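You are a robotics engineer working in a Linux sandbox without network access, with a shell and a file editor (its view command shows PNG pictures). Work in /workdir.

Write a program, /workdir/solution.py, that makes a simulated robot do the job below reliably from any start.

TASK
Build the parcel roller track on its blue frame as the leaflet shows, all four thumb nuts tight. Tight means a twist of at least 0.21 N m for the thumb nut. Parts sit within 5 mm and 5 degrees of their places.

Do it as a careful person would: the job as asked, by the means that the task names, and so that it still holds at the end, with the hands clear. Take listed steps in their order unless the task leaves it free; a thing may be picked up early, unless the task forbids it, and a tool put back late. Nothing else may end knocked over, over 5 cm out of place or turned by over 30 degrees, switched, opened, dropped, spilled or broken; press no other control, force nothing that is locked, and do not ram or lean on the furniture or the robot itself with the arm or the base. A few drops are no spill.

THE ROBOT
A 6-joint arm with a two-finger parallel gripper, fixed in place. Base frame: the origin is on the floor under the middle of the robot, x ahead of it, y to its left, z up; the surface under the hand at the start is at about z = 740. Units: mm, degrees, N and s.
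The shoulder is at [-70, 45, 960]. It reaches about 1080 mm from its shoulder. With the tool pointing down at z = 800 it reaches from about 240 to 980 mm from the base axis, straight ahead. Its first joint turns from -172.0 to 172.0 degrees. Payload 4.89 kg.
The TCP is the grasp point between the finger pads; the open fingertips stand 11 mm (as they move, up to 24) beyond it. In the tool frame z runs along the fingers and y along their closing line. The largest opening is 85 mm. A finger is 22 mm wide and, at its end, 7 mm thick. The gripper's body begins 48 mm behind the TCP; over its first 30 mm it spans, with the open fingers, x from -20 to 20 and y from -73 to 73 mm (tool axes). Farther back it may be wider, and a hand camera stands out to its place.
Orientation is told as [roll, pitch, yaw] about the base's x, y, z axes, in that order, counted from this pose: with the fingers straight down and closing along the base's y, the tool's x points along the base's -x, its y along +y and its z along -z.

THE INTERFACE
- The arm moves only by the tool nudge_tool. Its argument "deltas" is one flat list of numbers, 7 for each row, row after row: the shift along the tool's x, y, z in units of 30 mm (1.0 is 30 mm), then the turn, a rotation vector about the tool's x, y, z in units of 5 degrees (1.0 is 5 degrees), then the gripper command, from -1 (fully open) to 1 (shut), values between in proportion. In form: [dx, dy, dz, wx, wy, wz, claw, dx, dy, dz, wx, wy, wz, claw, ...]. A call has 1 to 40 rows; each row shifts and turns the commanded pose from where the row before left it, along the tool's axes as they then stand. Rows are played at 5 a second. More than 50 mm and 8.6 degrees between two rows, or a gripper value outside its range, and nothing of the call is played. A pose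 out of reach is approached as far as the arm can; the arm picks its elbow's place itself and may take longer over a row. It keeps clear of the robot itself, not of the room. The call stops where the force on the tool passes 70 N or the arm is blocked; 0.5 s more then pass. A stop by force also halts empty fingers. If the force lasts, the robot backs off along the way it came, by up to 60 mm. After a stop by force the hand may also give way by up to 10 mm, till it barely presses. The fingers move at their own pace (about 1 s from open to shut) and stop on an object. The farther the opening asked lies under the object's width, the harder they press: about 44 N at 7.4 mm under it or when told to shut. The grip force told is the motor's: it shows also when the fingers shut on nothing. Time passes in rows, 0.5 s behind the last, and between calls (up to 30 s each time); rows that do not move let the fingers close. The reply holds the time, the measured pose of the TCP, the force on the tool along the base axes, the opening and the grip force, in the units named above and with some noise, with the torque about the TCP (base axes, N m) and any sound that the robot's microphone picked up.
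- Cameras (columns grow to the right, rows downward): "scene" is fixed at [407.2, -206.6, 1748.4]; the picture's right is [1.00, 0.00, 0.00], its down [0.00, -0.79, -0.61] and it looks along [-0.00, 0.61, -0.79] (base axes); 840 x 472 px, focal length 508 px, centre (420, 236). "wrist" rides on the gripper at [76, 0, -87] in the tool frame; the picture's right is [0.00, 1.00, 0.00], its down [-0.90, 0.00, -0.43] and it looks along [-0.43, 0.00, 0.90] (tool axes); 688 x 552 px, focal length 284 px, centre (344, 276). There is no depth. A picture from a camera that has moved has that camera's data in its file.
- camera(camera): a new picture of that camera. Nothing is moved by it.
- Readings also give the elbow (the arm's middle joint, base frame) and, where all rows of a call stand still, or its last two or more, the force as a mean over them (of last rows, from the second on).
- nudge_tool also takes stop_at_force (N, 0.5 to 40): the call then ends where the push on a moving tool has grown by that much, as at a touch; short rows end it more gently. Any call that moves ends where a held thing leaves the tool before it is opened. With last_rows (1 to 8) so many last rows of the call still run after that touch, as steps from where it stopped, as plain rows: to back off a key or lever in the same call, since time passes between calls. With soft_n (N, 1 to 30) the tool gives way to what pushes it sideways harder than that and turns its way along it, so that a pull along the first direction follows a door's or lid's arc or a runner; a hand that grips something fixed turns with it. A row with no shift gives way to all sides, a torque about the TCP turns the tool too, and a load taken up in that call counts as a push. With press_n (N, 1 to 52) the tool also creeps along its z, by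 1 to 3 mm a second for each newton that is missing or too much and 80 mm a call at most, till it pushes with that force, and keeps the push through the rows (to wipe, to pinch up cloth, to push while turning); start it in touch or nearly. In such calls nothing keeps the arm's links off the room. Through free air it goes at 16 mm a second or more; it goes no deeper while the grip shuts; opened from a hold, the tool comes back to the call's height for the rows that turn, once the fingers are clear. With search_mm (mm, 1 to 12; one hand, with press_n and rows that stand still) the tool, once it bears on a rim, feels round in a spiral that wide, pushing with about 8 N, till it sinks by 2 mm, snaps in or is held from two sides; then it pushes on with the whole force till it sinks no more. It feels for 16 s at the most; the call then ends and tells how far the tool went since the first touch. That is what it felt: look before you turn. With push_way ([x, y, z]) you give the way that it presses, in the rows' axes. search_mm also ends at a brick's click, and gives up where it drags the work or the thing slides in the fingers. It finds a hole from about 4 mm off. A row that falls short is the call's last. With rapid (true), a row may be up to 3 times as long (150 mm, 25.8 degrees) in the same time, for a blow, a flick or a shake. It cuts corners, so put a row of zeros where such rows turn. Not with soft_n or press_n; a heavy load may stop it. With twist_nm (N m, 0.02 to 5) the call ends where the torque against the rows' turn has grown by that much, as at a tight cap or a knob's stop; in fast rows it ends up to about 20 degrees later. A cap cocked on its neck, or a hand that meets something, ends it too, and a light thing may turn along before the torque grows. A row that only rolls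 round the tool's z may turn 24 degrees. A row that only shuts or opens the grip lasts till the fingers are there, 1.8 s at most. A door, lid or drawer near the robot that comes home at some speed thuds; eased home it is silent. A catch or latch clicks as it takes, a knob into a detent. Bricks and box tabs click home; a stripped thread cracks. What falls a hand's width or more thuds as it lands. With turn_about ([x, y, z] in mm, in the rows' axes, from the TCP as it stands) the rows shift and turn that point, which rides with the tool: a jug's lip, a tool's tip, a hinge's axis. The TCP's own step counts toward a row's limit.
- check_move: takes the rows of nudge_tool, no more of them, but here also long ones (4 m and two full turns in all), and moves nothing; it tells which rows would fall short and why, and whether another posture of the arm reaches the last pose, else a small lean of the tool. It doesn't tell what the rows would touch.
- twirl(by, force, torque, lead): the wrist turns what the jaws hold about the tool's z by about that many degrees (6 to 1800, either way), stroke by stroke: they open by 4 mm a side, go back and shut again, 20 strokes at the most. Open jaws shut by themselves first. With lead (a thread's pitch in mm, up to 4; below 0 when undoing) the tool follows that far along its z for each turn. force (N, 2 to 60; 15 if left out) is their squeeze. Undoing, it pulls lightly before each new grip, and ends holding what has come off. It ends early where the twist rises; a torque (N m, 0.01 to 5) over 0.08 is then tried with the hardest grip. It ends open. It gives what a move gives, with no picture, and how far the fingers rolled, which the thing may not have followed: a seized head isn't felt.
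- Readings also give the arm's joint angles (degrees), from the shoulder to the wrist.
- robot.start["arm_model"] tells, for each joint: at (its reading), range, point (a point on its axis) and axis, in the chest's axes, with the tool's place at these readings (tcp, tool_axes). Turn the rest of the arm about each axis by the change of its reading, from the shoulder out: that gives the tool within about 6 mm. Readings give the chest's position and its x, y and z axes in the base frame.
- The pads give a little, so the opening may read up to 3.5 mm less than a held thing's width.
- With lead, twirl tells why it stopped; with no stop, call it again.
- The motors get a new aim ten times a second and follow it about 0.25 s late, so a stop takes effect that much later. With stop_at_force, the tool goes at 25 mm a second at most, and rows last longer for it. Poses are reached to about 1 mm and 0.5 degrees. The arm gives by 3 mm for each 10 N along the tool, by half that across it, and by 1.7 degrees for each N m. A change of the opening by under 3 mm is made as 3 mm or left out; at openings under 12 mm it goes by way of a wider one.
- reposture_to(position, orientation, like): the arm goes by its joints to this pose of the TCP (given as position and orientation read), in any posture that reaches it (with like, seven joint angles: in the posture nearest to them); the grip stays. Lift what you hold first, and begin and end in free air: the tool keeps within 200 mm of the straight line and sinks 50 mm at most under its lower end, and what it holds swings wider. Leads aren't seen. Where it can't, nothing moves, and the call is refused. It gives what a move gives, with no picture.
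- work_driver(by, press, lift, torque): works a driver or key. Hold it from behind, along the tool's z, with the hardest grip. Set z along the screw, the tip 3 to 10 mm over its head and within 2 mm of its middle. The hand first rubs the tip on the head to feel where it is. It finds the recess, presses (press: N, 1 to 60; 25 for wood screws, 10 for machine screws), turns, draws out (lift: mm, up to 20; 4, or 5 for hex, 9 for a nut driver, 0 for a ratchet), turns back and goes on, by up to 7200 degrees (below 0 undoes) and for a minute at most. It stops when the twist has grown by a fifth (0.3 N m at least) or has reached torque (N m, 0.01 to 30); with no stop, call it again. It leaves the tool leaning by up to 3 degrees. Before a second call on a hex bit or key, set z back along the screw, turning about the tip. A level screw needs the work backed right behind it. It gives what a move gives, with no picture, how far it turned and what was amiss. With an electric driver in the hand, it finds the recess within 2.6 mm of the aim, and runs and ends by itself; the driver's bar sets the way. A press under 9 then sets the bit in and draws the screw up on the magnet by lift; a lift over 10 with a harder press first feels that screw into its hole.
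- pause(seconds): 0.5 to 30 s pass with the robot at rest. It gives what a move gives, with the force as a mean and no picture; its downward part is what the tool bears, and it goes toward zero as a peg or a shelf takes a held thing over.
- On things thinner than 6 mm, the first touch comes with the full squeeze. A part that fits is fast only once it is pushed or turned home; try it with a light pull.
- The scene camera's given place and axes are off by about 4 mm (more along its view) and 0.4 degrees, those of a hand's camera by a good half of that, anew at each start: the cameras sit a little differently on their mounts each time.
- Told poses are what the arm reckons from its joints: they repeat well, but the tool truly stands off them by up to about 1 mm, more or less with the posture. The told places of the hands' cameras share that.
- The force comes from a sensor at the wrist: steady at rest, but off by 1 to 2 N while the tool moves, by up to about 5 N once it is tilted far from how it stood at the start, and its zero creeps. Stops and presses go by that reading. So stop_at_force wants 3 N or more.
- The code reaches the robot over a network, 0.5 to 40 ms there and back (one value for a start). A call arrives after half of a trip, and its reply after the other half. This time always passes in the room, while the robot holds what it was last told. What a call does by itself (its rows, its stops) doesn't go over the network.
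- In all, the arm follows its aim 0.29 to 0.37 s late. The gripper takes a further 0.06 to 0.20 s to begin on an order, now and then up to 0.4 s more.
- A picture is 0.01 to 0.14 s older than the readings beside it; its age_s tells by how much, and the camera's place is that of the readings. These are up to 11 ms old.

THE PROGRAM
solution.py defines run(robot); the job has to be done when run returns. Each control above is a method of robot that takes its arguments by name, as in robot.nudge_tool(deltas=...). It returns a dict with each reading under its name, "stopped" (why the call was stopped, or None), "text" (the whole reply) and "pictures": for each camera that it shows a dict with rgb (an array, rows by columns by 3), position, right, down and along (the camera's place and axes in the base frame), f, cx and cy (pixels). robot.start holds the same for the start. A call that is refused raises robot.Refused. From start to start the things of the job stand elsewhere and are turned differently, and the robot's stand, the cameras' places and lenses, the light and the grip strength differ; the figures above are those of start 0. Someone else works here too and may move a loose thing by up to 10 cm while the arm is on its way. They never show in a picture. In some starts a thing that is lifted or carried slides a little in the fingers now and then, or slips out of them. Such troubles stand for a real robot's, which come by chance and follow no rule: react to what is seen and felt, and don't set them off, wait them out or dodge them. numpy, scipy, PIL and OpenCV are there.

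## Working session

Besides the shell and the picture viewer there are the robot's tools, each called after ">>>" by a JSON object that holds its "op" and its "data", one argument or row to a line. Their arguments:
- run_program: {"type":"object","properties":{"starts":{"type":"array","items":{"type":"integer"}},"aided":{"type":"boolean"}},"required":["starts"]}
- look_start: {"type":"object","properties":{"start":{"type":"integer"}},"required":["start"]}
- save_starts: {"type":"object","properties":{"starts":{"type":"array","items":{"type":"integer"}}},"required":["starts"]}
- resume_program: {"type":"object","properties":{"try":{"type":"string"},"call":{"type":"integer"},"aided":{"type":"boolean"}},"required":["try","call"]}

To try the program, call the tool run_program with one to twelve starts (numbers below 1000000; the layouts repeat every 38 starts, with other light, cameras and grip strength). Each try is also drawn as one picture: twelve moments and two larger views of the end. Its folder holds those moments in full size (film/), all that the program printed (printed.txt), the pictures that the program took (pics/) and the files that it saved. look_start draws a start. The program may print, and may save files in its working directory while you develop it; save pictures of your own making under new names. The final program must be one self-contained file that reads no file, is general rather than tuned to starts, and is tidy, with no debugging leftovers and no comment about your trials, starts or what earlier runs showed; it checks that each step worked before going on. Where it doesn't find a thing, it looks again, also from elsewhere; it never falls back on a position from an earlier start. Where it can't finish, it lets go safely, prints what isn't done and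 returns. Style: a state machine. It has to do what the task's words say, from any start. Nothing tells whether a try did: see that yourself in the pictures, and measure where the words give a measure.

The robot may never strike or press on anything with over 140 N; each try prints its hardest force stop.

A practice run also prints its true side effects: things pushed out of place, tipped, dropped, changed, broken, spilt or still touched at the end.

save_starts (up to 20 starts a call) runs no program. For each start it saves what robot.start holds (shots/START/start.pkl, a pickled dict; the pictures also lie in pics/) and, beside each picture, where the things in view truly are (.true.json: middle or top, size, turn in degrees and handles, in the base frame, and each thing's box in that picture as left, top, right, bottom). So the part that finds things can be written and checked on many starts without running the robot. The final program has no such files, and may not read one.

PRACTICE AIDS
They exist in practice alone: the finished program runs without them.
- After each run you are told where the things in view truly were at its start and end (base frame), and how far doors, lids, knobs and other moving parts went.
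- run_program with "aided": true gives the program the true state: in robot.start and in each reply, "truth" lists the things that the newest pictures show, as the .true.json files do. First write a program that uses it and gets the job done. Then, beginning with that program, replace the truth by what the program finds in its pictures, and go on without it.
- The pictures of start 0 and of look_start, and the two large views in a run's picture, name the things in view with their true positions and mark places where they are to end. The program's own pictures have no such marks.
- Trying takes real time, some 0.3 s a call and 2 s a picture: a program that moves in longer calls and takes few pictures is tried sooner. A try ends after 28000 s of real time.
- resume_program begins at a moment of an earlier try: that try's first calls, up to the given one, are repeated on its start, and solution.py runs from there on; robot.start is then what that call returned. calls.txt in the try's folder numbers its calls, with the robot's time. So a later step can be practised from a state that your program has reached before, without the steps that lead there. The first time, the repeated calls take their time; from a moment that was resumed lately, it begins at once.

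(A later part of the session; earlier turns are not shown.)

```bash
cd /workdir; cat src/h_bench.py src/i_job.py
```

```text
# ------------------------------------------------------------------------------------ the bench


class Bench:
    """What is known of the work place: the frame, the props, and the loose and the fitted parts."""

    def __init__(self, frame):
        self.frame = frame
        self.fixed = [Thing(shape, frame) for shape in (FRAME, BOLTS, WALLS)]
        self.seats = [Thing(shape, frame @ seat) for shape, seat in SEATS]
        self.props, self.loose, self.fitted = [], [], []
        self.fallen = set()

    def things(self, *besides):
        every = self.fixed + self.props + self.loose + self.fitted
        return [thing for thing in every if thing not in besides]

    def lacking(self, shape):
        return PARTS.get(shape, 1) - sum(thing.shape is shape for thing in self.things())

    def open_seats(self):
        return [seat for seat in self.seats if seat not in self.fitted]

    def in_seat(self, seat, views):
        """The pose of the part that the views show in a seat, or None. A nut may stand higher."""
        others = self.things(seat)
        if seat.shape is NUT:
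            result = settle(NUT, seat.pose @ shift(z=4), views, others, (0.7, 0.7, 6, 0.1, 0.1, 20))
        else:
            play = (1.5, 1, 2, 1.5, 1, 1) if seat.shape is STOP else (1.5, 0.5, 0.5, 0, 0.2, 0.2)
            result = confirm(seat, views, others, play)
        there = (result.share if seat.shape is BAR else result.agreement) > 0.55 and result.marks > 20
        return result.pose if there and abs(gap(seat.pose, result.pose)[:2]).max() < 4 else None

    def review(self, views):
        """Forgets the loose parts that aren't where they were, and notes what sits in the next seats."""
        for part in list(self.loose):
            result = confirm(part, views, self.things(part), sliding(part.shape, part.pose, 1.5))
            if convincing(part.shape, result):
                part.pose = result.pose
            else:
                self.loose.remove(part)
        seats = self.open_seats()
        for seat in seats:
            if seat.shape is seats[0].shape and not occupied(seat.shape, seat.pose, self.loose):
                if (pose := self.in_seat(seat, views)) is not None and seat.shape is NUT:
                    self.loose.append(Thing(NUT, pose))
                elif pose is not None:
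                    self.fitted.append(seat)

    def stud_under(self, part):
        """The open seat on whose stud a nut stands, or None."""
        return next((seat for seat in self.open_seats() if seat.shape is part.shape is NUT and part.pose[2, 2] > 0.99
                     and (abs(gap(seat.pose, part.pose)[:3]) < (3, 3, 12)).all()), None)

    def discover(self, shapes, views):
        """Adds the things of these shapes that the views show and that aren't known yet."""
        for shape in shapes:
            if shape in self.fallen and self.lacking(shape) > 0:
                self.loose += find_fallen(shape, views, self.things(), self.lacking(shape))
            if self.lacking(shape) > 0:
                middle, radius = ((0, 230, 0), 220) if shape is LEAFLET else ((0, 100, 0), 680)
                found = find(shape, views, apply(self.frame, middle), radius, self.things(), self.lacking(shape))
                (self.loose if shape in PARTS else self.props).extend(found)
                if shape is STOP and found:
                    self.props = [prop for prop in self.props if prop.shape is not STOP_STAND]
                    self.props.append(Thing(STOP_STAND, on_bench(found[0].pose)))

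    def follow(self, part, view):
        """Measures a loose part anew, and looks round if it was moved. Returns whether it was seen."""
        others = self.things(part)
        result = settle(part.shape, part.pose, [view], others, sliding(part.shape, part.pose, 8))
        sure = result.marks > 25 and (result.agreement > 0.7 or result.share > 0.95)
        found = [] if sure or part.fallen else find(part.shape, [view], part.place, 150, others, 1)
        if sure or found or convincing(part.shape, result):
            part.pose = found[0].pose if found else result.pose
            return True
        return False

    def refresh(self, view, *besides):
        """Follows the loose parts that a picture should show but doesn't."""
        for part in self.loose:
            if part not in besides and norm(part.place[:2] - view.pose[:2, 3]) < 280:
                result = fit(part.shape, part.pose, [view], sliding(part.shape, part.pose, 2), (4, 2), self.things(part))
                if result.marks > 30 and result.agreement < 0.3:
                    self.follow(part, view)

    def inside_frame(self, part):
        points = apply(inv(self.frame) @ part.pose, part.shape.solids[0].wire)
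        return (abs(points[:, :2]) < (183, 96)).all(1).any()

    def built_before(self, shape):
        """The parts that may stand on the frame when one of this shape is fetched."""
        last = max(index for index, seat in enumerate(self.seats) if seat.shape is shape)
        return self.seats[:last]

    def seatable(self, shape, grasp):
        """Whether a part held so can be brought to the next seat of its kind."""
        seat = next(seat for seat in self.open_seats() if seat.shape is shape)
        return grasp.fit_for_seat and bool(self.seatings(seat, inv(grasp.tool)))

    def seatings(self, seat, in_hand):
        obstacles = cloud(self.fixed + self.fitted, seat.place)
        return [tool for tool in seatings(seat.shape, in_hand, seat.pose)
                if finger_room(tool, width(seat.shape), obstacles) > 0]

    def parking(self, part, in_hand, now):
        """The nearest free place for a held part, from where it can be taken well later on.

        Returns the tool's pose for letting go and the part's pose at rest.
        """
        shape, others = part.shape, self.things(part)
        later = others + [seat for seat in self.built_before(shape) if seat not in others]
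        keep_off = [thing for thing in later if thing.shape not in (BOLTS, WALLS)]
        tool, rest, _ = setting_down(shape, in_hand)
        lowest = apply(tool, np.vstack([apply(in_hand, shape.hull.corners), hand_wire(width(shape))]))[:, 2].min()
        tool = shift(*-(tool @ in_hand)[:2, 3], -lowest) @ tool
        rest = shift(z=-apply(rest, shape.hull.corners)[:, 2].min()) @ rest
        easy = ranked_grasps(Thing(shape, shift(z=BENCH_Z) @ rest))[0][0] + 4.5
        here = apply(inv(self.frame), part.place)[:2]
        bearing = heading(inv(self.frame) @ now @ turn(z=90))
        spots = itertools.product(range(-460, 500, 20), range(-180, 320, 20), (bearing, 0, 90, 180, 270))
        for x, y, yaw in sorted(spots, key=lambda spot: norm(spot[:2] - here) + abs(wrap(spot[2] - bearing))):
            spot = shift(x, y) @ turn(z=yaw - heading(tool @ turn(z=90)))
            outline = apply(spot @ rest, shape.hull.corners)
            if outline[:, 1].min() < BENCH_FRONT + 30 or abs(outline[:, 0]).max() > BENCH_X - 40:
                continue
            spot = on_bench(self.frame) @ spot
            parked = Thing(shape, spot @ rest)
            points = apply(parked.pose, shape.hull.wire)
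            if (all(thing.shape.hull.distance(apply(inv(thing.pose), points)).min() > 18 for thing in keep_off)
                    and grasp_room(spot @ tool, width(shape) + 10, others, cloud(others, parked.place)) > 3
                    and choose_grasp(parked, later, now)[1] < easy):
                return spot @ tool, parked.pose
        raise Mishap(f"there is no free place for the {shape.name}")


# ------------------------------------------------------------------------------------ the job
# Views are hand poses in the frame's axes: x, y, z, yaw, pitch.

FRAME_VIEWS = [(0, 30, 210, 90, 0), (130, 0, 170, 0, 0), (0, -60, 150, 90, -20), (-130, 0, 170, 180, 0),
               (0, -10, 190, 90, 20)]
BENCH_VIEWS = [(-350, -110, 230, 90, 8), (-350, 60, 230, 90, 0), (-300, 190, 200, 110, -20),
               (0, 120, 220, 90, -15), (370, 150, 230, 90, -5), (370, -80, 230, 90, 5)]
CLOSER_VIEWS = [(380, -40, 170, 150, 0), (330, 200, 180, 60, -15), (120, -110, 170, 30, 0),
                (-120, -110, 170, 150, 0), (-380, -60, 170, 30, 0), (-330, 150, 170, 60, -20),
                (0, 0, 170, 0, 0)]
HOVER = {BRAKE: 22, STEEL: 22, BAR: 41, NUT: 21, STOP: 34}
RETRY_SHIFTS = [(0, 0, 0), (0, 0, 0), (0, 0.8, 0.2), (0, -0.8, -0.2), (1, 0, -0.3), (-1, 0, 0.3)]
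NUT_TORQUE, NUT_PITCH = 0.3, 1.25
MOST_MISHAPS = 16


class Job:
    """Each state is a method that does one step, checks it and returns the next state."""

    def __init__(self, robot):
        self.robot, self.arm = robot, Arm(robot)
        self.bench = None
        self.views = []
        self.part = self.seat = self.grasp = self.in_hand = None
        self.mishaps, self.in_doubt = 0, False

    def run(self):
        state = self.find_frame
        while state:
            try:
                state = state()
            except (Mishap, self.robot.Refused) as mishap:
                print(f"{state.__name__}: {mishap}")
                self.mishaps += 1
                state = None if state == self.finish else self.recover if self.mishaps < MOST_MISHAPS else self.finish

    # ---- helpers

    def riders(self):
        """Points on the hand and on what it holds, in the tool's axes."""
        points = hand_wire(round(self.arm.opening))
        if self.in_hand is not None:
            points = np.vstack([points, apply(self.in_hand, self.part.shape.hull.wire)])
        return points

    def travel(self, goal):
        waypoints = route(self.arm.aim, goal, self.riders(), self.bench.things(), self.bench.frame)
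        if waypoints is None:
            raise Mishap("there is no free way past the leaflet")
        self.arm.move(*waypoints, pace=45 if self.in_hand is None else 30)

    def tour(self, stations):
        """Takes a picture at each station, or as near to it as the arm safely gets."""
        views = []
        self.arm.set_claw(WIDE_OPEN)
        for station in stations:
            tool = self.bench.frame @ hand(*station)
            for _ in range(30):
                posture = Posture(tool)
                if posture.sound and headroom(tool, hand_wire(85), self.bench.things()) > 15:
                    self.travel(tool)
                    views.append(self.arm.look())
                    break
                tool = shift(*tool[:2, 3] * (0.02 if posture.radius < 300 else -0.01)) @ tool
        return views

    def back_off(self, rest=0):
        """Draws the empty hand out along its fingers till it clears the low things."""
        aim = self.arm.aim
        rise = raised(aim, self.riders())[2, 3] - aim[2, 3]
        if rise > 1:
            self.arm.move(aim @ shift(z=max(rise / aim[2, 2], -LOOK_BACK)), rest=rest)

    def holding(self):
        return self.in_hand is not None and abs(self.arm.opening - width(self.part.shape)) < 4

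    def let_go(self, margin):
        self.arm.grip(width(self.part.shape) + margin)
        self.in_hand = None

    def measure_in_hand(self):
        """Looks how the part sits in the fingers. Returns the picture, or None if it doesn't tell."""
        view, shape = self.arm.look(), self.part.shape
        if not self.holding():
            raise Mishap(f"the {shape.name} is not in the fingers")
        spread = {NUT: (4, 0.5, 3, 0.1, 1, 0.1), BAR: (6, 0.5, 2, 0.1, 4, 0.5),
                  STOP: (5, 0.5, 5, 0.3, 4, 0.5)}.get(shape, (6, 0.5, 2, 0, 4, 0.5))
        result = fit(shape, view.tool @ self.in_hand, [view], np.minimum(spread, 0.3), (2, 2))
        slid = settle(shape, view.tool @ self.in_hand, [view], [], spread)
        if slid.agreement > result.agreement + 0.1:
            result = slid
        if result.agreement < 0.55:
            return None
        self.in_hand = inv(view.tool) @ result.pose
        self.part.pose = result.pose
        return view

    def seating(self):
        """The tool pose that seats the held part, from a new picture of it and of the frame."""
        bench, shape, view = self.bench, self.part.shape, self.measure_in_hand()
        if view is None:
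            raise Mishap(f"the {shape.name} isn't seen well in the fingers")
        if shape is NUT and (norm(self.in_hand[:2, 3]) > 1.8 or self.in_hand[2, 2] > -0.998):
            raise Mishap("the thumb nut sits askew in the fingers")
        others = [thing for thing in bench.things() if thing.shape not in (FRAME, WALLS)]
        frame = fit(FRAME, bench.frame, [view], (0.3, 0.3, 0.01, 0.01, 0.01, 0.05), (3, 2), others).pose
        options = seatings(shape, self.in_hand, frame @ inv(bench.frame) @ self.seat.pose)
        tool = min(options, key=lambda option: norm(gap(self.arm.pose, option)[3:]), default=None)
        if tool is None or norm(gap(self.arm.pose, tool)[3:]) > 30:
            raise Mishap(f"the arm can't seat the {shape.name} as it is held")
        return tool

    # ---- states

    def find_frame(self):
        scene = self.robot.start["pictures"]["scene"]
        found = guesses(FRAME, [View(scene, bench_white(scene))], self.arm.pose[:3, 3], 800)
        bearing = np.degrees(np.arctan2(*self.arm.pose[1::-1, 3]))
        for swing in 0, 0, 30, -30, 60, -60:
            if found and not swing:
                bearing = np.degrees(np.arctan2(*found[0][1][1::-1, 3]))
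            lookout = turn(z=bearing + swing) @ hand(560, 0, BENCH_Z + 320, 0)
            self.arm.move(shift(z=lookout[2, 3] - self.arm.aim[2, 3]) @ self.arm.aim, lookout)
            scene = self.robot.camera(camera="scene")["pictures"]["scene"]
            views = [View(scene, bench_white(scene)), self.arm.look(balance=True)]
            found = guesses(FRAME, views, lookout[:3, 3], 800)
            if found and found[0][0] > 0.65:
                frame = found[0][1]
                self.bench = Bench(frame if frame[:2, 1] @ frame[:2, 3] > 0 else frame @ turn(z=180))
                return self.calibrate
        raise Mishap("the blue frame isn't in sight")

    def calibrate(self):
        """Fits the frame and the camera's seat on its mount to pictures from several sides."""
        self.arm.move(self.bench.frame @ hand(0, 0, 290, 90))
        self.arm.look(balance=True)
        self.views = self.tour(FRAME_VIEWS)
        play = (3, 3, 3, 0.3, 0.3, 0.3)
        rough = fit(FRAME, self.bench.frame, self.views, SEARCHES[FRAME].spread, (20, 14, 9, 6), (), play)
        fine = fit(FRAME, on_bench(rough.pose), self.views, (20, 20, 1, 0.1, 0.1, 3), (4, 3, 2, 2),
                   [Thing(BOLTS, rough.pose)], play)
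        if fine.agreement < 0.5:
            self.bench = None
            raise Mishap("the frame doesn't match its model")
        self.arm.mount = self.arm.mount @ rough.mount @ fine.mount
        self.bench = Bench(fine.pose)
        self.bench.discover([LEAFLET], self.views)
        return self.survey

    def survey(self):
        """Maps the loose parts, from more sides if one is lacking."""
        bench, views = self.bench, self.views or self.tour(FRAME_VIEWS)
        self.views, self.in_doubt = [], False
        for stations in BENCH_VIEWS, CLOSER_VIEWS:
            views += self.tour(stations)
            bench.review(views)
            bench.discover([LEAFLET, CRADLE, *reversed(PARTS)], views)
            lacking = {shape for shape in PARTS if bench.lacking(shape) > 0}
            if not lacking:
                break
        bench.fallen |= lacking
        return self.choose

    def choose(self):
        """Picks the next part: first those that are in the way, then by the leaflet."""
        bench, now = self.bench, self.arm.pose
        if not bench.open_seats():
            return self.finish
        self.grasp = None
        for self.part in bench.loose:
            if seat := bench.stud_under(self.part):
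                self.seat = seat
                return self.approach
        self.seat = bench.open_seats()[0]
        shape = self.seat.shape

        def cost(part, seated):
            suits = (lambda grasp: bench.seatable(shape, grasp)) if seated else (lambda grasp: True)
            return choose_grasp(part, bench.things(part), now, suits)[1]

        def in_the_way(part):
            later = bench.fixed + bench.built_before(part.shape)
            return (part.fallen or bench.inside_frame(part)) if part.shape is shape else (
                bench.inside_frame(part) or (rests(part.shape, part.pose) and choose_grasp(part, later, now)[0] is None))

        wanted = [part for part in bench.loose if part.shape is shape]
        blockers = [part for part in bench.loose if in_the_way(part)]
        inside = [part for part in blockers if bench.inside_frame(part)]
        neighbours = [part for part in bench.loose if any(part.distance(other.skin) < 20 for other in wanted)]
        for parts, seated in (([part for part in blockers if part not in wanted], False),
                              ([part for part in blockers if part in wanted and inside in ([], [part])], True),
                              (blockers, False), (wanted, True), (wanted, False), (neighbours, False)):
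            costs = [cost(part, seated) for part in parts]
            if min(costs, default=np.inf) < np.inf:
                self.part = parts[int(np.argmin(costs))]
                self.seat = self.seat if seated else None
                return self.approach
        raise Mishap(f"no {shape.name} can be taken")

    def approach(self):
        """Comes to the part in two steps, measuring it and its neighbours at each."""
        arm, bench, part = self.arm, self.bench, self.part
        stage = 0
        for _ in range(8):
            self.grasp, _ = choose_grasp(part, bench.things(part), arm.pose,
                                         lambda grasp: not self.seat or bench.seatable(part.shape, grasp), self.grasp)
            if self.grasp is None:
                self.back_off()
                return self.choose
            tool = self.grasp.on(part)
            error = gap(tool, arm.pose)
            if norm(error[:2]) > (25, 25, 6)[stage] or norm(error[3:]) > (20, 20, 6)[stage]:
                self.back_off()
                stage = 0
            if stage == 2:
                return self.take
            if stage == 0:
                self.travel(tool @ shift(z=-LOOK_BACK))
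            else:
                arm.set_claw(self.grasp.opening)
                arm.move(tool @ shift(z=error[2]), tool @ shift(z=-fingertip(40) - 22), pace=25, rest=3)
            view = arm.look()
            if not bench.follow(part, view):
                raise Mishap(f"the {part.shape.name} isn't where it was")
            bench.refresh(view, part)
            stage += 1
        raise Mishap(f"the {part.shape.name} can't be approached")

    def take(self):
        arm, part, tool = self.arm, self.part, self.grasp.on(self.part)
        arm.set_claw(self.grasp.opening)
        arm.move(tool @ shift(z=gap(tool, arm.aim)[2]), rest=1)
        if arm.feel(tool, 8) and gap(arm.pose, tool)[2] > 2.5:
            raise Mishap(f"the fingers met something beside the {part.shape.name}")
        arm.move(tool)
        part.pose = part.pose @ self.grasp.spin
        self.in_hand = inv(arm.pose) @ part.pose
        self.in_hand[1, 3] = 0
        arm.grip(0)
        if not self.holding():
            raise Mishap(f"the fingers closed to {arm.opening:.0f} mm on the {part.shape.name}")
        return self.start_thread if self.bench.stud_under(part) else self.lift

    def lift(self):
        start = self.arm.aim
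        if self.arm.feel(shift(z=35) @ start, 20):
            self.arm.move(start)
            self.let_go(10)
            raise Mishap(f"the {self.part.shape.name} doesn't come free")
        self.arm.move(self.arm.aim)
        if self.in_hand[2, 2] < -0.8:
            self.measure_in_hand()
        return self.carry if self.seat else self.park

    def park(self):
        """Sets the held part down out of the way, and upright if it had fallen over."""
        arm = self.arm
        tool, rest = self.bench.parking(self.part, self.in_hand, arm.pose)
        self.travel(raised(tool, self.riders()))
        arm.move(shift(z=25) @ tool, pace=25, rest=0)
        arm.feel(shift(z=-1.5) @ tool, 4, pace=4)
        self.part.pose, self.part.fallen = rest, False
        tilted = tool[2, 2] > -0.77
        self.in_doubt |= tilted
        self.let_go(5 if tilted else 10)
        if tilted:
            arm.move(shift(*-15 * unit(tool[:2, 2]), 1) @ arm.aim, pace=4, rest=0)
        self.back_off()
        return self.survey if self.in_doubt else self.choose

    def carry(self):
        options = self.bench.seatings(self.seat, self.in_hand)
        if not options:
            raise Mishap(f"the arm can't seat the {self.part.shape.name} as it is held")
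        now, best = Posture(self.arm.pose).roll, -45 if self.part.shape is NUT else 0
        tool = min(options, key=lambda option: abs(Posture(option).roll - now) / 2 + abs(Posture(option).roll - best))
        self.travel(raised(tool, self.riders()))
        return self.set_in

    def set_in(self):
        """Lowers the part into its seat by feel; where it catches, tries again a little aside."""
        arm, shape = self.arm, self.part.shape
        for x, y, yaw in RETRY_SHIFTS:
            arm.move(shift(z=HOVER[shape]) @ self.seating(), pace=25)
            tool = self.seating() @ shift(x, y) @ turn(z=yaw)
            arm.move(shift(z=HOVER[shape] - 5) @ tool, pace=2, rest=0)
            arm.feel(shift(z=-1.5) @ tool, 6, pace=3)
            short = arm.pose[2, 3] - tool[2, 3]
            if short < {NUT: 11.5, BAR: 2.5, STOP: 3.5}.get(shape, 4.5):
                if shape is NUT:
                    return self.start_thread
                self.let_go(6)
                return self.check
            arm.move(shift(z=HOVER[shape] + 12) @ tool, pace=12)
        raise Mishap(f"the {shape.name} doesn't go in")

    def start_thread(self):
        """Turns the nut onto its thread without letting go, and tries it with a light pull."""
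        arm = self.arm
        axis = arm.aim @ self.in_hand
        arm.play([axis @ turn(z=-8 * row) @ inv(self.in_hand) for row in range(16)], press_n=5, twist_nm=0.1)
        arm.aim = on_thread = arm.pose
        arm.feel(shift(z=8) @ on_thread, 10, pace=2)
        if arm.pose[2, 3] > on_thread[2, 3] + 3:
            raise Mishap("the thumb nut hasn't caught its thread")
        arm.move(on_thread)
        self.in_hand = None
        return self.tighten

    def tighten(self):
        for _ in range(3):
            if stopped := self.arm.twirl(by=1440, force=20, torque=NUT_TORQUE, lead=NUT_PITCH):
                break
        if "torque asked" not in str(stopped):
            raise Mishap(f"the thumb nut isn't tight: {stopped}")
        return self.check

    def check(self):
        """Looks whether the part that was let go sits in its seat."""
        bench, part = self.bench, self.part
        self.back_off(rest=2)
        bench.loose.remove(part)
        pose = bench.in_seat(self.seat, [self.arm.look()])
        if pose is None or pose[2, 3] > self.seat.place[2] + 4:
            bench.fallen.add(part.shape)
            raise Mishap(f"the {part.shape.name} isn't seen in its seat")
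        bench.fitted.append(self.seat)
        return self.choose

    def recover(self):
        """Frees the hand after a mishap, and takes stock anew."""
        self.in_doubt = True
        if self.holding() and self.seat:
            self.seat = None
            return self.lift
        self.free_hand()
        return self.survey if self.bench else self.find_frame

    def free_hand(self):
        if self.holding():
            self.arm.feel(shift(z=BENCH_Z - apply(self.arm.aim, self.riders())[:, 2].min()) @ self.arm.aim, 5)
        if self.in_hand is not None:
            self.bench.fallen.add(self.part.shape)
            self.let_go(10)
        self.back_off()

    def finish(self):
        """Takes the hand clear of the work and tells what is left undone."""
        seats = self.bench.open_seats() if self.bench else None
        if seats is None:
            print("Nothing is built: the blue frame wasn't found.")
        elif seats:
            print("Not fitted:", ", ".join(seat.shape.name for seat in seats))
        else:
            print("The track is built and its four thumb nuts are tight.")
        self.free_hand()
        if self.bench:
            self.tour(FRAME_VIEWS[:1])


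def run(robot):
    Job(robot).run()
```

```bash
cd /workdir; cat src/c_vision.py src/d_fit.py
```

```text
# ------------------------------------------------------------------------------------ pictures


def ramp(values, zero, one):
    return np.clip((values - zero) / (one - zero), 0, 1)


def dip(light):
    """The brightness relative to what lies round a thin dark line."""
    return light / cv2.morphologyEx(light, cv2.MORPH_CLOSE, np.ones((9, 9)))


def sample(image, pixels):
    """Reads an image at an array of (column, row); zero outside it."""
    flat = np.float32(pixels).reshape(-1, 2)
    padded = np.resize(flat, (len(flat) // 4096 + 1, 4096, 2)) if len(flat) > 4096 else flat[None]
    if not len(flat):
        return np.zeros(pixels.shape[:-1] + image.shape[2:], image.dtype)
    values = cv2.remap(image, padded, None, cv2.INTER_LINEAR).reshape(-1, *image.shape[2:])
    return values[:len(flat)].reshape(pixels.shape[:-1] + image.shape[2:])


def bench_white(picture):
    """The colour of the grey bench in a picture that mostly shows it."""
    pixels = picture["rgb"][:300:4, ::4].reshape(-1, 3).astype(np.float32)
    pixels = pixels[pixels.min(1) > 55]
    white = np.median(pixels, axis=0)
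    for _ in range(3):
        tinted = pixels / white
        white = np.median(pixels[tinted.max(1) < 1.15 * tinted.min(1)], axis=0)
    return white


class View:
    """A picture with its camera's pose, its colours told relative to the bench."""

    def __init__(self, picture, white, mount=np.eye(4), opening=None):
        axes = np.column_stack([picture["right"], picture["down"], picture["along"]])
        self.told = shift(*picture["position"])
        self.told[:3, :3] = Rotation.from_matrix(axes).as_matrix()
        self.pose = self.told @ mount
        self.focal = picture["f"]
        self.centre = np.array([picture["cx"], picture["cy"]]) - 0.5
        self.rgb = picture["rgb"].astype(np.float32) / white
        self.clear = np.zeros(self.rgb.shape[:2], np.float32)
        self.clear[3:-3, 3:-3] = 1
        self.maps = {}
        if opening is not None:
            self.tool = self.told @ inv(CAMERA_IN_TOOL)
            fingers = self.cover(finger_solids(round(opening)) + PALM[:1], self.tool)
            self.clear *= 1 - cv2.dilate(fingers, np.ones((7, 7)))
            self.clear[476:] = 0

    def local(self, points):
        return (points - self.pose[:3, 3]) @ self.pose[:3, :3]

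    def project(self, points):
        local = self.local(points)
        return self.centre + self.focal * local[..., :2] / np.maximum(local[..., 2:], 1)

    def cover(self, solids, pose):
        """The part of the picture that the solids take up."""
        mask = np.zeros_like(self.clear)
        for solid in solids:
            points = apply(pose, solid.wire)
            points = points[self.local(points)[:, 2] > 15]
            if len(points) > 2:
                outline = cv2.convexHull(np.int32(self.project(points) * 8))
                cv2.fillConvexPoly(mask, outline, 1, shift=3)
        return mask

    @cached_property
    def tones(self):
        """Logarithms of red over green and of green over blue, and the brightest channel."""
        red, green, blue = cv2.split(cv2.GaussianBlur(self.rgb, (0, 0), 0.7) + 0.02)
        return np.log(red / green), np.log(green / blue), np.maximum(np.maximum(red, green), blue)

    def map(self, colour):
        """How much each pixel is of that colour."""
        if colour not in self.maps:
            self.maps[colour] = np.float32(COLOURS[colour](*self.tones))
        return self.maps[colour]


CAMERA_IN_TOOL = shift(75.6, 0, -86.5) @ turn(y=-25.45) @ turn(z=90)
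COLOURS = {
    "blue": lambda u, v, light: ramp(-u - v, 0.12, 0.24) * ramp(v, 0.02, -0.05),
    "red": lambda u, v, light: ramp(u, 0.18, 0.33) * ramp(0.45 * u - v, 0.0, 0.08),
    "orange": lambda u, v, light: ramp(u, 0.42, 0.55) * ramp(v - 0.5 * u, 0, 0.1) * ramp(1.6 * u - v, 0, 0.1),
    "yellow": lambda u, v, light: ramp(v - 2 * u, 0.0, 0.15) * ramp(v, 0.42, 0.58) * ramp(u, 0.05, 0.12),
    "green": lambda u, v, light: ramp(-u, 0.06, 0.16) * ramp(v, 0.04, 0.12),
    "brown": lambda u, v, light: (ramp(u, 0.14, 0.2) * ramp(u, 0.5, 0.42) * ramp(v - 0.6 * u, 0, 0.05)
                                  * ramp(2.2 * u - v, 0, 0.1)),
    "grey": lambda u, v, light: ramp(abs(u) + abs(v), 0.25, 0.12) * ramp(light, 0.4, 0.6),
    "black": lambda u, v, light: (np.maximum(ramp(light, 0.5, 0.25), ramp(dip(light), 0.85, 0.5))
                                  * ramp(abs(u) + abs(v), 0.5, 0.25)),
    "cap": lambda u, v, light: 0.7 * ramp(dip(light), 0.85, 0.5) - np.log(light) / 0.7,
    "ink": lambda u, v, light: ramp(abs(u) + abs(v), 0.12, 0.25),
    "lit": lambda u, v, light: np.log(light) / 0.5,
    "bore": lambda u, v, light: np.log(light) / 0.5,
}

# ------------------------------------------------------------------------------------ model fits
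# A shape is fitted to pictures by its marks: points on its edges, each with the direction in the
# picture in which its colour should end.


def outward(view, pose, directions):
    return unit((directions @ pose[:3, :3].T @ view.pose[:3, :3])[:, :2])


def outline_marks(view, solids, pose):
    """The marks on the silhouette of the solids taken together."""
    points, first, second = np.concatenate([solid.edges for solid in solids], axis=1)
    sight = apply(inv(pose), view.pose[:3, 3]) - points
    a, b = (first * sight).sum(1, keepdims=True), (second * sight).sum(1, keepdims=True)
    keep = (a * b < 0)[:, 0]
    points, normals = points[keep], outward(view, pose, (abs(b) * first + abs(a) * second)[keep])
    if len(solids) > 1:
        covered, pixels = view.cover(solids, pose), view.project(apply(pose, points))
        along = normals[:, ::-1] * (1, -1)
        keep = sample(covered, pixels - 2.5 * normals) > 0.9
        for out, aside in (2, -2), (2, 2), (4, 0):
            keep &= sample(covered, pixels + out * normals + aside * along) < 0.4
        points, normals = points[keep], normals[keep]
    return points, normals


def ring_marks(view, pose, points, tangents, away):
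    """The marks on a circle whose colour ends in the direction away."""
    across = np.cross(tangents, apply(inv(pose), view.pose[:3, 3]) - points)
    return points, outward(view, pose, across * np.sign((across * away).sum(1, keepdims=True)))


def bore_marks(view, shape, pose):
    eye = apply(inv(pose), view.pose[:3, 3])
    spokes = np.c_[circle(1, 20), np.zeros(20)]
    for x, radius, mouth in shape.bores:
        middle = np.array([x, 0, mouth * np.sign(eye[2])])
        if unit(eye - middle)[2] * np.sign(eye[2]) > 0.3:
            points = middle + radius * spokes
            yield (*ring_marks(view, pose, points, np.cross(spokes, (0, 0, 1)), -spokes), "bore")


def cap_marks(view, pose):
    """Both borders of a roller's black end caps, without the part that the axle covers."""
    eye = apply(inv(pose), view.pose[:3, 3])
    spokes = np.c_[np.zeros(48), circle(1, 48)]
    tangents, facing = np.cross(spokes, (1, 0, 0)), spokes @ unit(eye * (0, 1, 1))
    for end in (-1, 1):
        axis, near = np.array([end, 0, 0]), facing > 0.35
        yield (*ring_marks(view, pose, 14 * spokes[near] + TUBE_END * axis, tangents[near], -axis), "cap")
        rim = (facing * np.sign(CAP_END - end * eye[0]) > 0.35) & (abs(facing) < 0.9) & (np.arange(48) % 2 == 0)
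        yield (*ring_marks(view, pose, CAP_RADIUS * spokes[rim] + CAP_END * axis, tangents[rim], axis), "cap")


def marks(view, shape, pose):
    points, normals = outline_marks(view, shape.solids, pose)
    if shape in ROLLERS:
        flank = abs(points[:, 0]) < 66
        return [(points[flank], normals[flank], shape.colour), *cap_marks(view, pose)]
    return [(points, normals, shape.colour), *bore_marks(view, shape, pose)]


def find_edges(view, colour, pixels, normals, reach):
    """How far along its normal each mark finds the end of its colour, and whether it does."""
    offsets = np.arange(-reach - 2, reach + 2.1, 0.5)
    lines = pixels[:, None] + offsets[:, None] * normals[:, None]
    rgb = sample(view.rgb, lines)
    slope = norm(rgb[:, 2:] - rgb[:, :-2], axis=2)
    if colour == "grey":
        drop = ramp(slope[:, 3:-3], 0.02, 0.08)
    else:
        profile = sample(view.map(colour), lines)
        drop = np.clip(profile[:, :-8] - profile[:, 8:], -1, 1)
        drop = np.maximum(drop, -0.8 * drop) if colour == "bore" else drop
    score = drop * np.sqrt(slope[:, 3:-3]) * np.exp(-0.5 * (offsets[4:-4] / reach) ** 2)
    rows, best = np.arange(len(pixels)), score.argmax(1)
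    weights = slope[rows[:, None], best[:, None] + np.arange(7)]
    weights = np.maximum(weights - 0.3 * weights.max(1, keepdims=True), 1e-9)
    centroid = weights @ np.arange(-1.5, 1.6, 0.5) / weights.sum(1)
    return offsets[4:-4][best] + centroid, drop[rows, best] > 0.5


def match(view, shape, pose, reach, others):
    """Rows of (point, normal, found pixel, whether found) for the marks that can be seen."""
    groups = marks(view, shape, pose)
    points, normals = np.vstack([g[0] for g in groups]), np.vstack([g[1] for g in groups])
    colours = np.hstack([np.full(len(g[0]), g[2]) for g in groups])
    placed = apply(pose, points)
    pixels = view.project(placed)
    seen = (view.local(placed)[:, 2] > 25) & (sample(view.clear, pixels) > 0.99)
    eye = view.pose[:3, 3]
    for thing in others:
        if seen.any():
            blends = thing.shape is shape and shape is not STEEL
            seen[seen] = ~thing.hides(eye, eye + (placed[seen] - eye) * (2 if blends else 1))
    rows = np.c_[points, normals, pixels, np.zeros(len(points))]
    for colour in set(colours[seen]):
        chosen = seen & (colours == colour)
        offsets, rows[chosen, 7] = find_edges(view, colour, pixels[chosen], normals[chosen], reach)
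        rows[chosen, 5:7] += offsets[:, None] * normals[chosen]
    return rows[seen]


def linearise(view, pose, rows):
    """The marks' errors in pixels, and their slopes by the shape's pose and by the camera's."""
    points, normals, edges = rows[:, :3], rows[:, 3:5], rows[:, 5:7]
    placed = apply(pose, points)
    local = view.local(placed)
    errors = ((view.project(placed) - edges) * normals).sum(1)
    by_camera = np.c_[normals, -(normals * local[:, :2]).sum(1) / local[:, 2]] * view.focal / local[:, 2:]
    by_shape = by_camera @ view.pose[:3, :3].T @ pose[:3, :3]
    return errors, np.c_[by_shape, np.radians(np.cross(points, by_shape)),
                         -by_camera, -np.radians(np.cross(local, by_camera))]


@dataclass
class Fit:
    """The share is that of the marks that lie on edges; the agreement stresses a long part's ends."""
    pose: np.ndarray
    mount: np.ndarray
    marks: int
    share: float
    agreement: float


def fit(shape, guess, views, spread, reaches, others=(), mount_spread=(0,) * 6):
    """Moves a shape from its guess, held back by spread, till its marks lie on the edges seen.

    Marks behind the other things, or in front of one of the same colour, are left out. With a
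    mount_spread, the pose of the camera on its mount is corrected too.
    """
    stiffness = 1 / np.maximum(np.r_[spread, mount_spread], 1e-4) ** 2
    state, cameras, errors = np.zeros(12), [view.pose for view in views], np.zeros(0)
    for reach in reaches:
        matches = [match(view, shape, guess @ step(state), reach, others) for view in views]
        found = np.vstack(matches)[:, 7]
        for scale in reach / 2, reach / 3, reach / 4:
            parts = [linearise(view, guess @ step(state), rows) for view, rows in zip(views, matches)]
            errors, slopes = np.hstack([p[0] for p in parts]), np.vstack([p[1] for p in parts])
            weighted = slopes.T * found / (1 + (errors / scale) ** 2)
            state -= np.linalg.solve(weighted @ slopes + np.diag(stiffness),
                                     weighted @ errors + stiffness * state)
            for view, camera in zip(views, cameras):
                view.pose = camera @ step(state[6:])
    agreeing = found * (abs(errors) < 1.0)
    agreement = share = agreeing.sum() / max(len(errors), 1)
    if shape in (BAR, *ROLLERS):
        lengthwise = abs(slopes[:, 0]) > 0.4 * norm(slopes[:, :3], axis=1)
        agreement = (share + agreeing[lengthwise].sum() / max(lengthwise.sum(), 8)) / 2
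    return Fit(guess @ step(state), step(state[6:]), len(errors), share, agreement)
```

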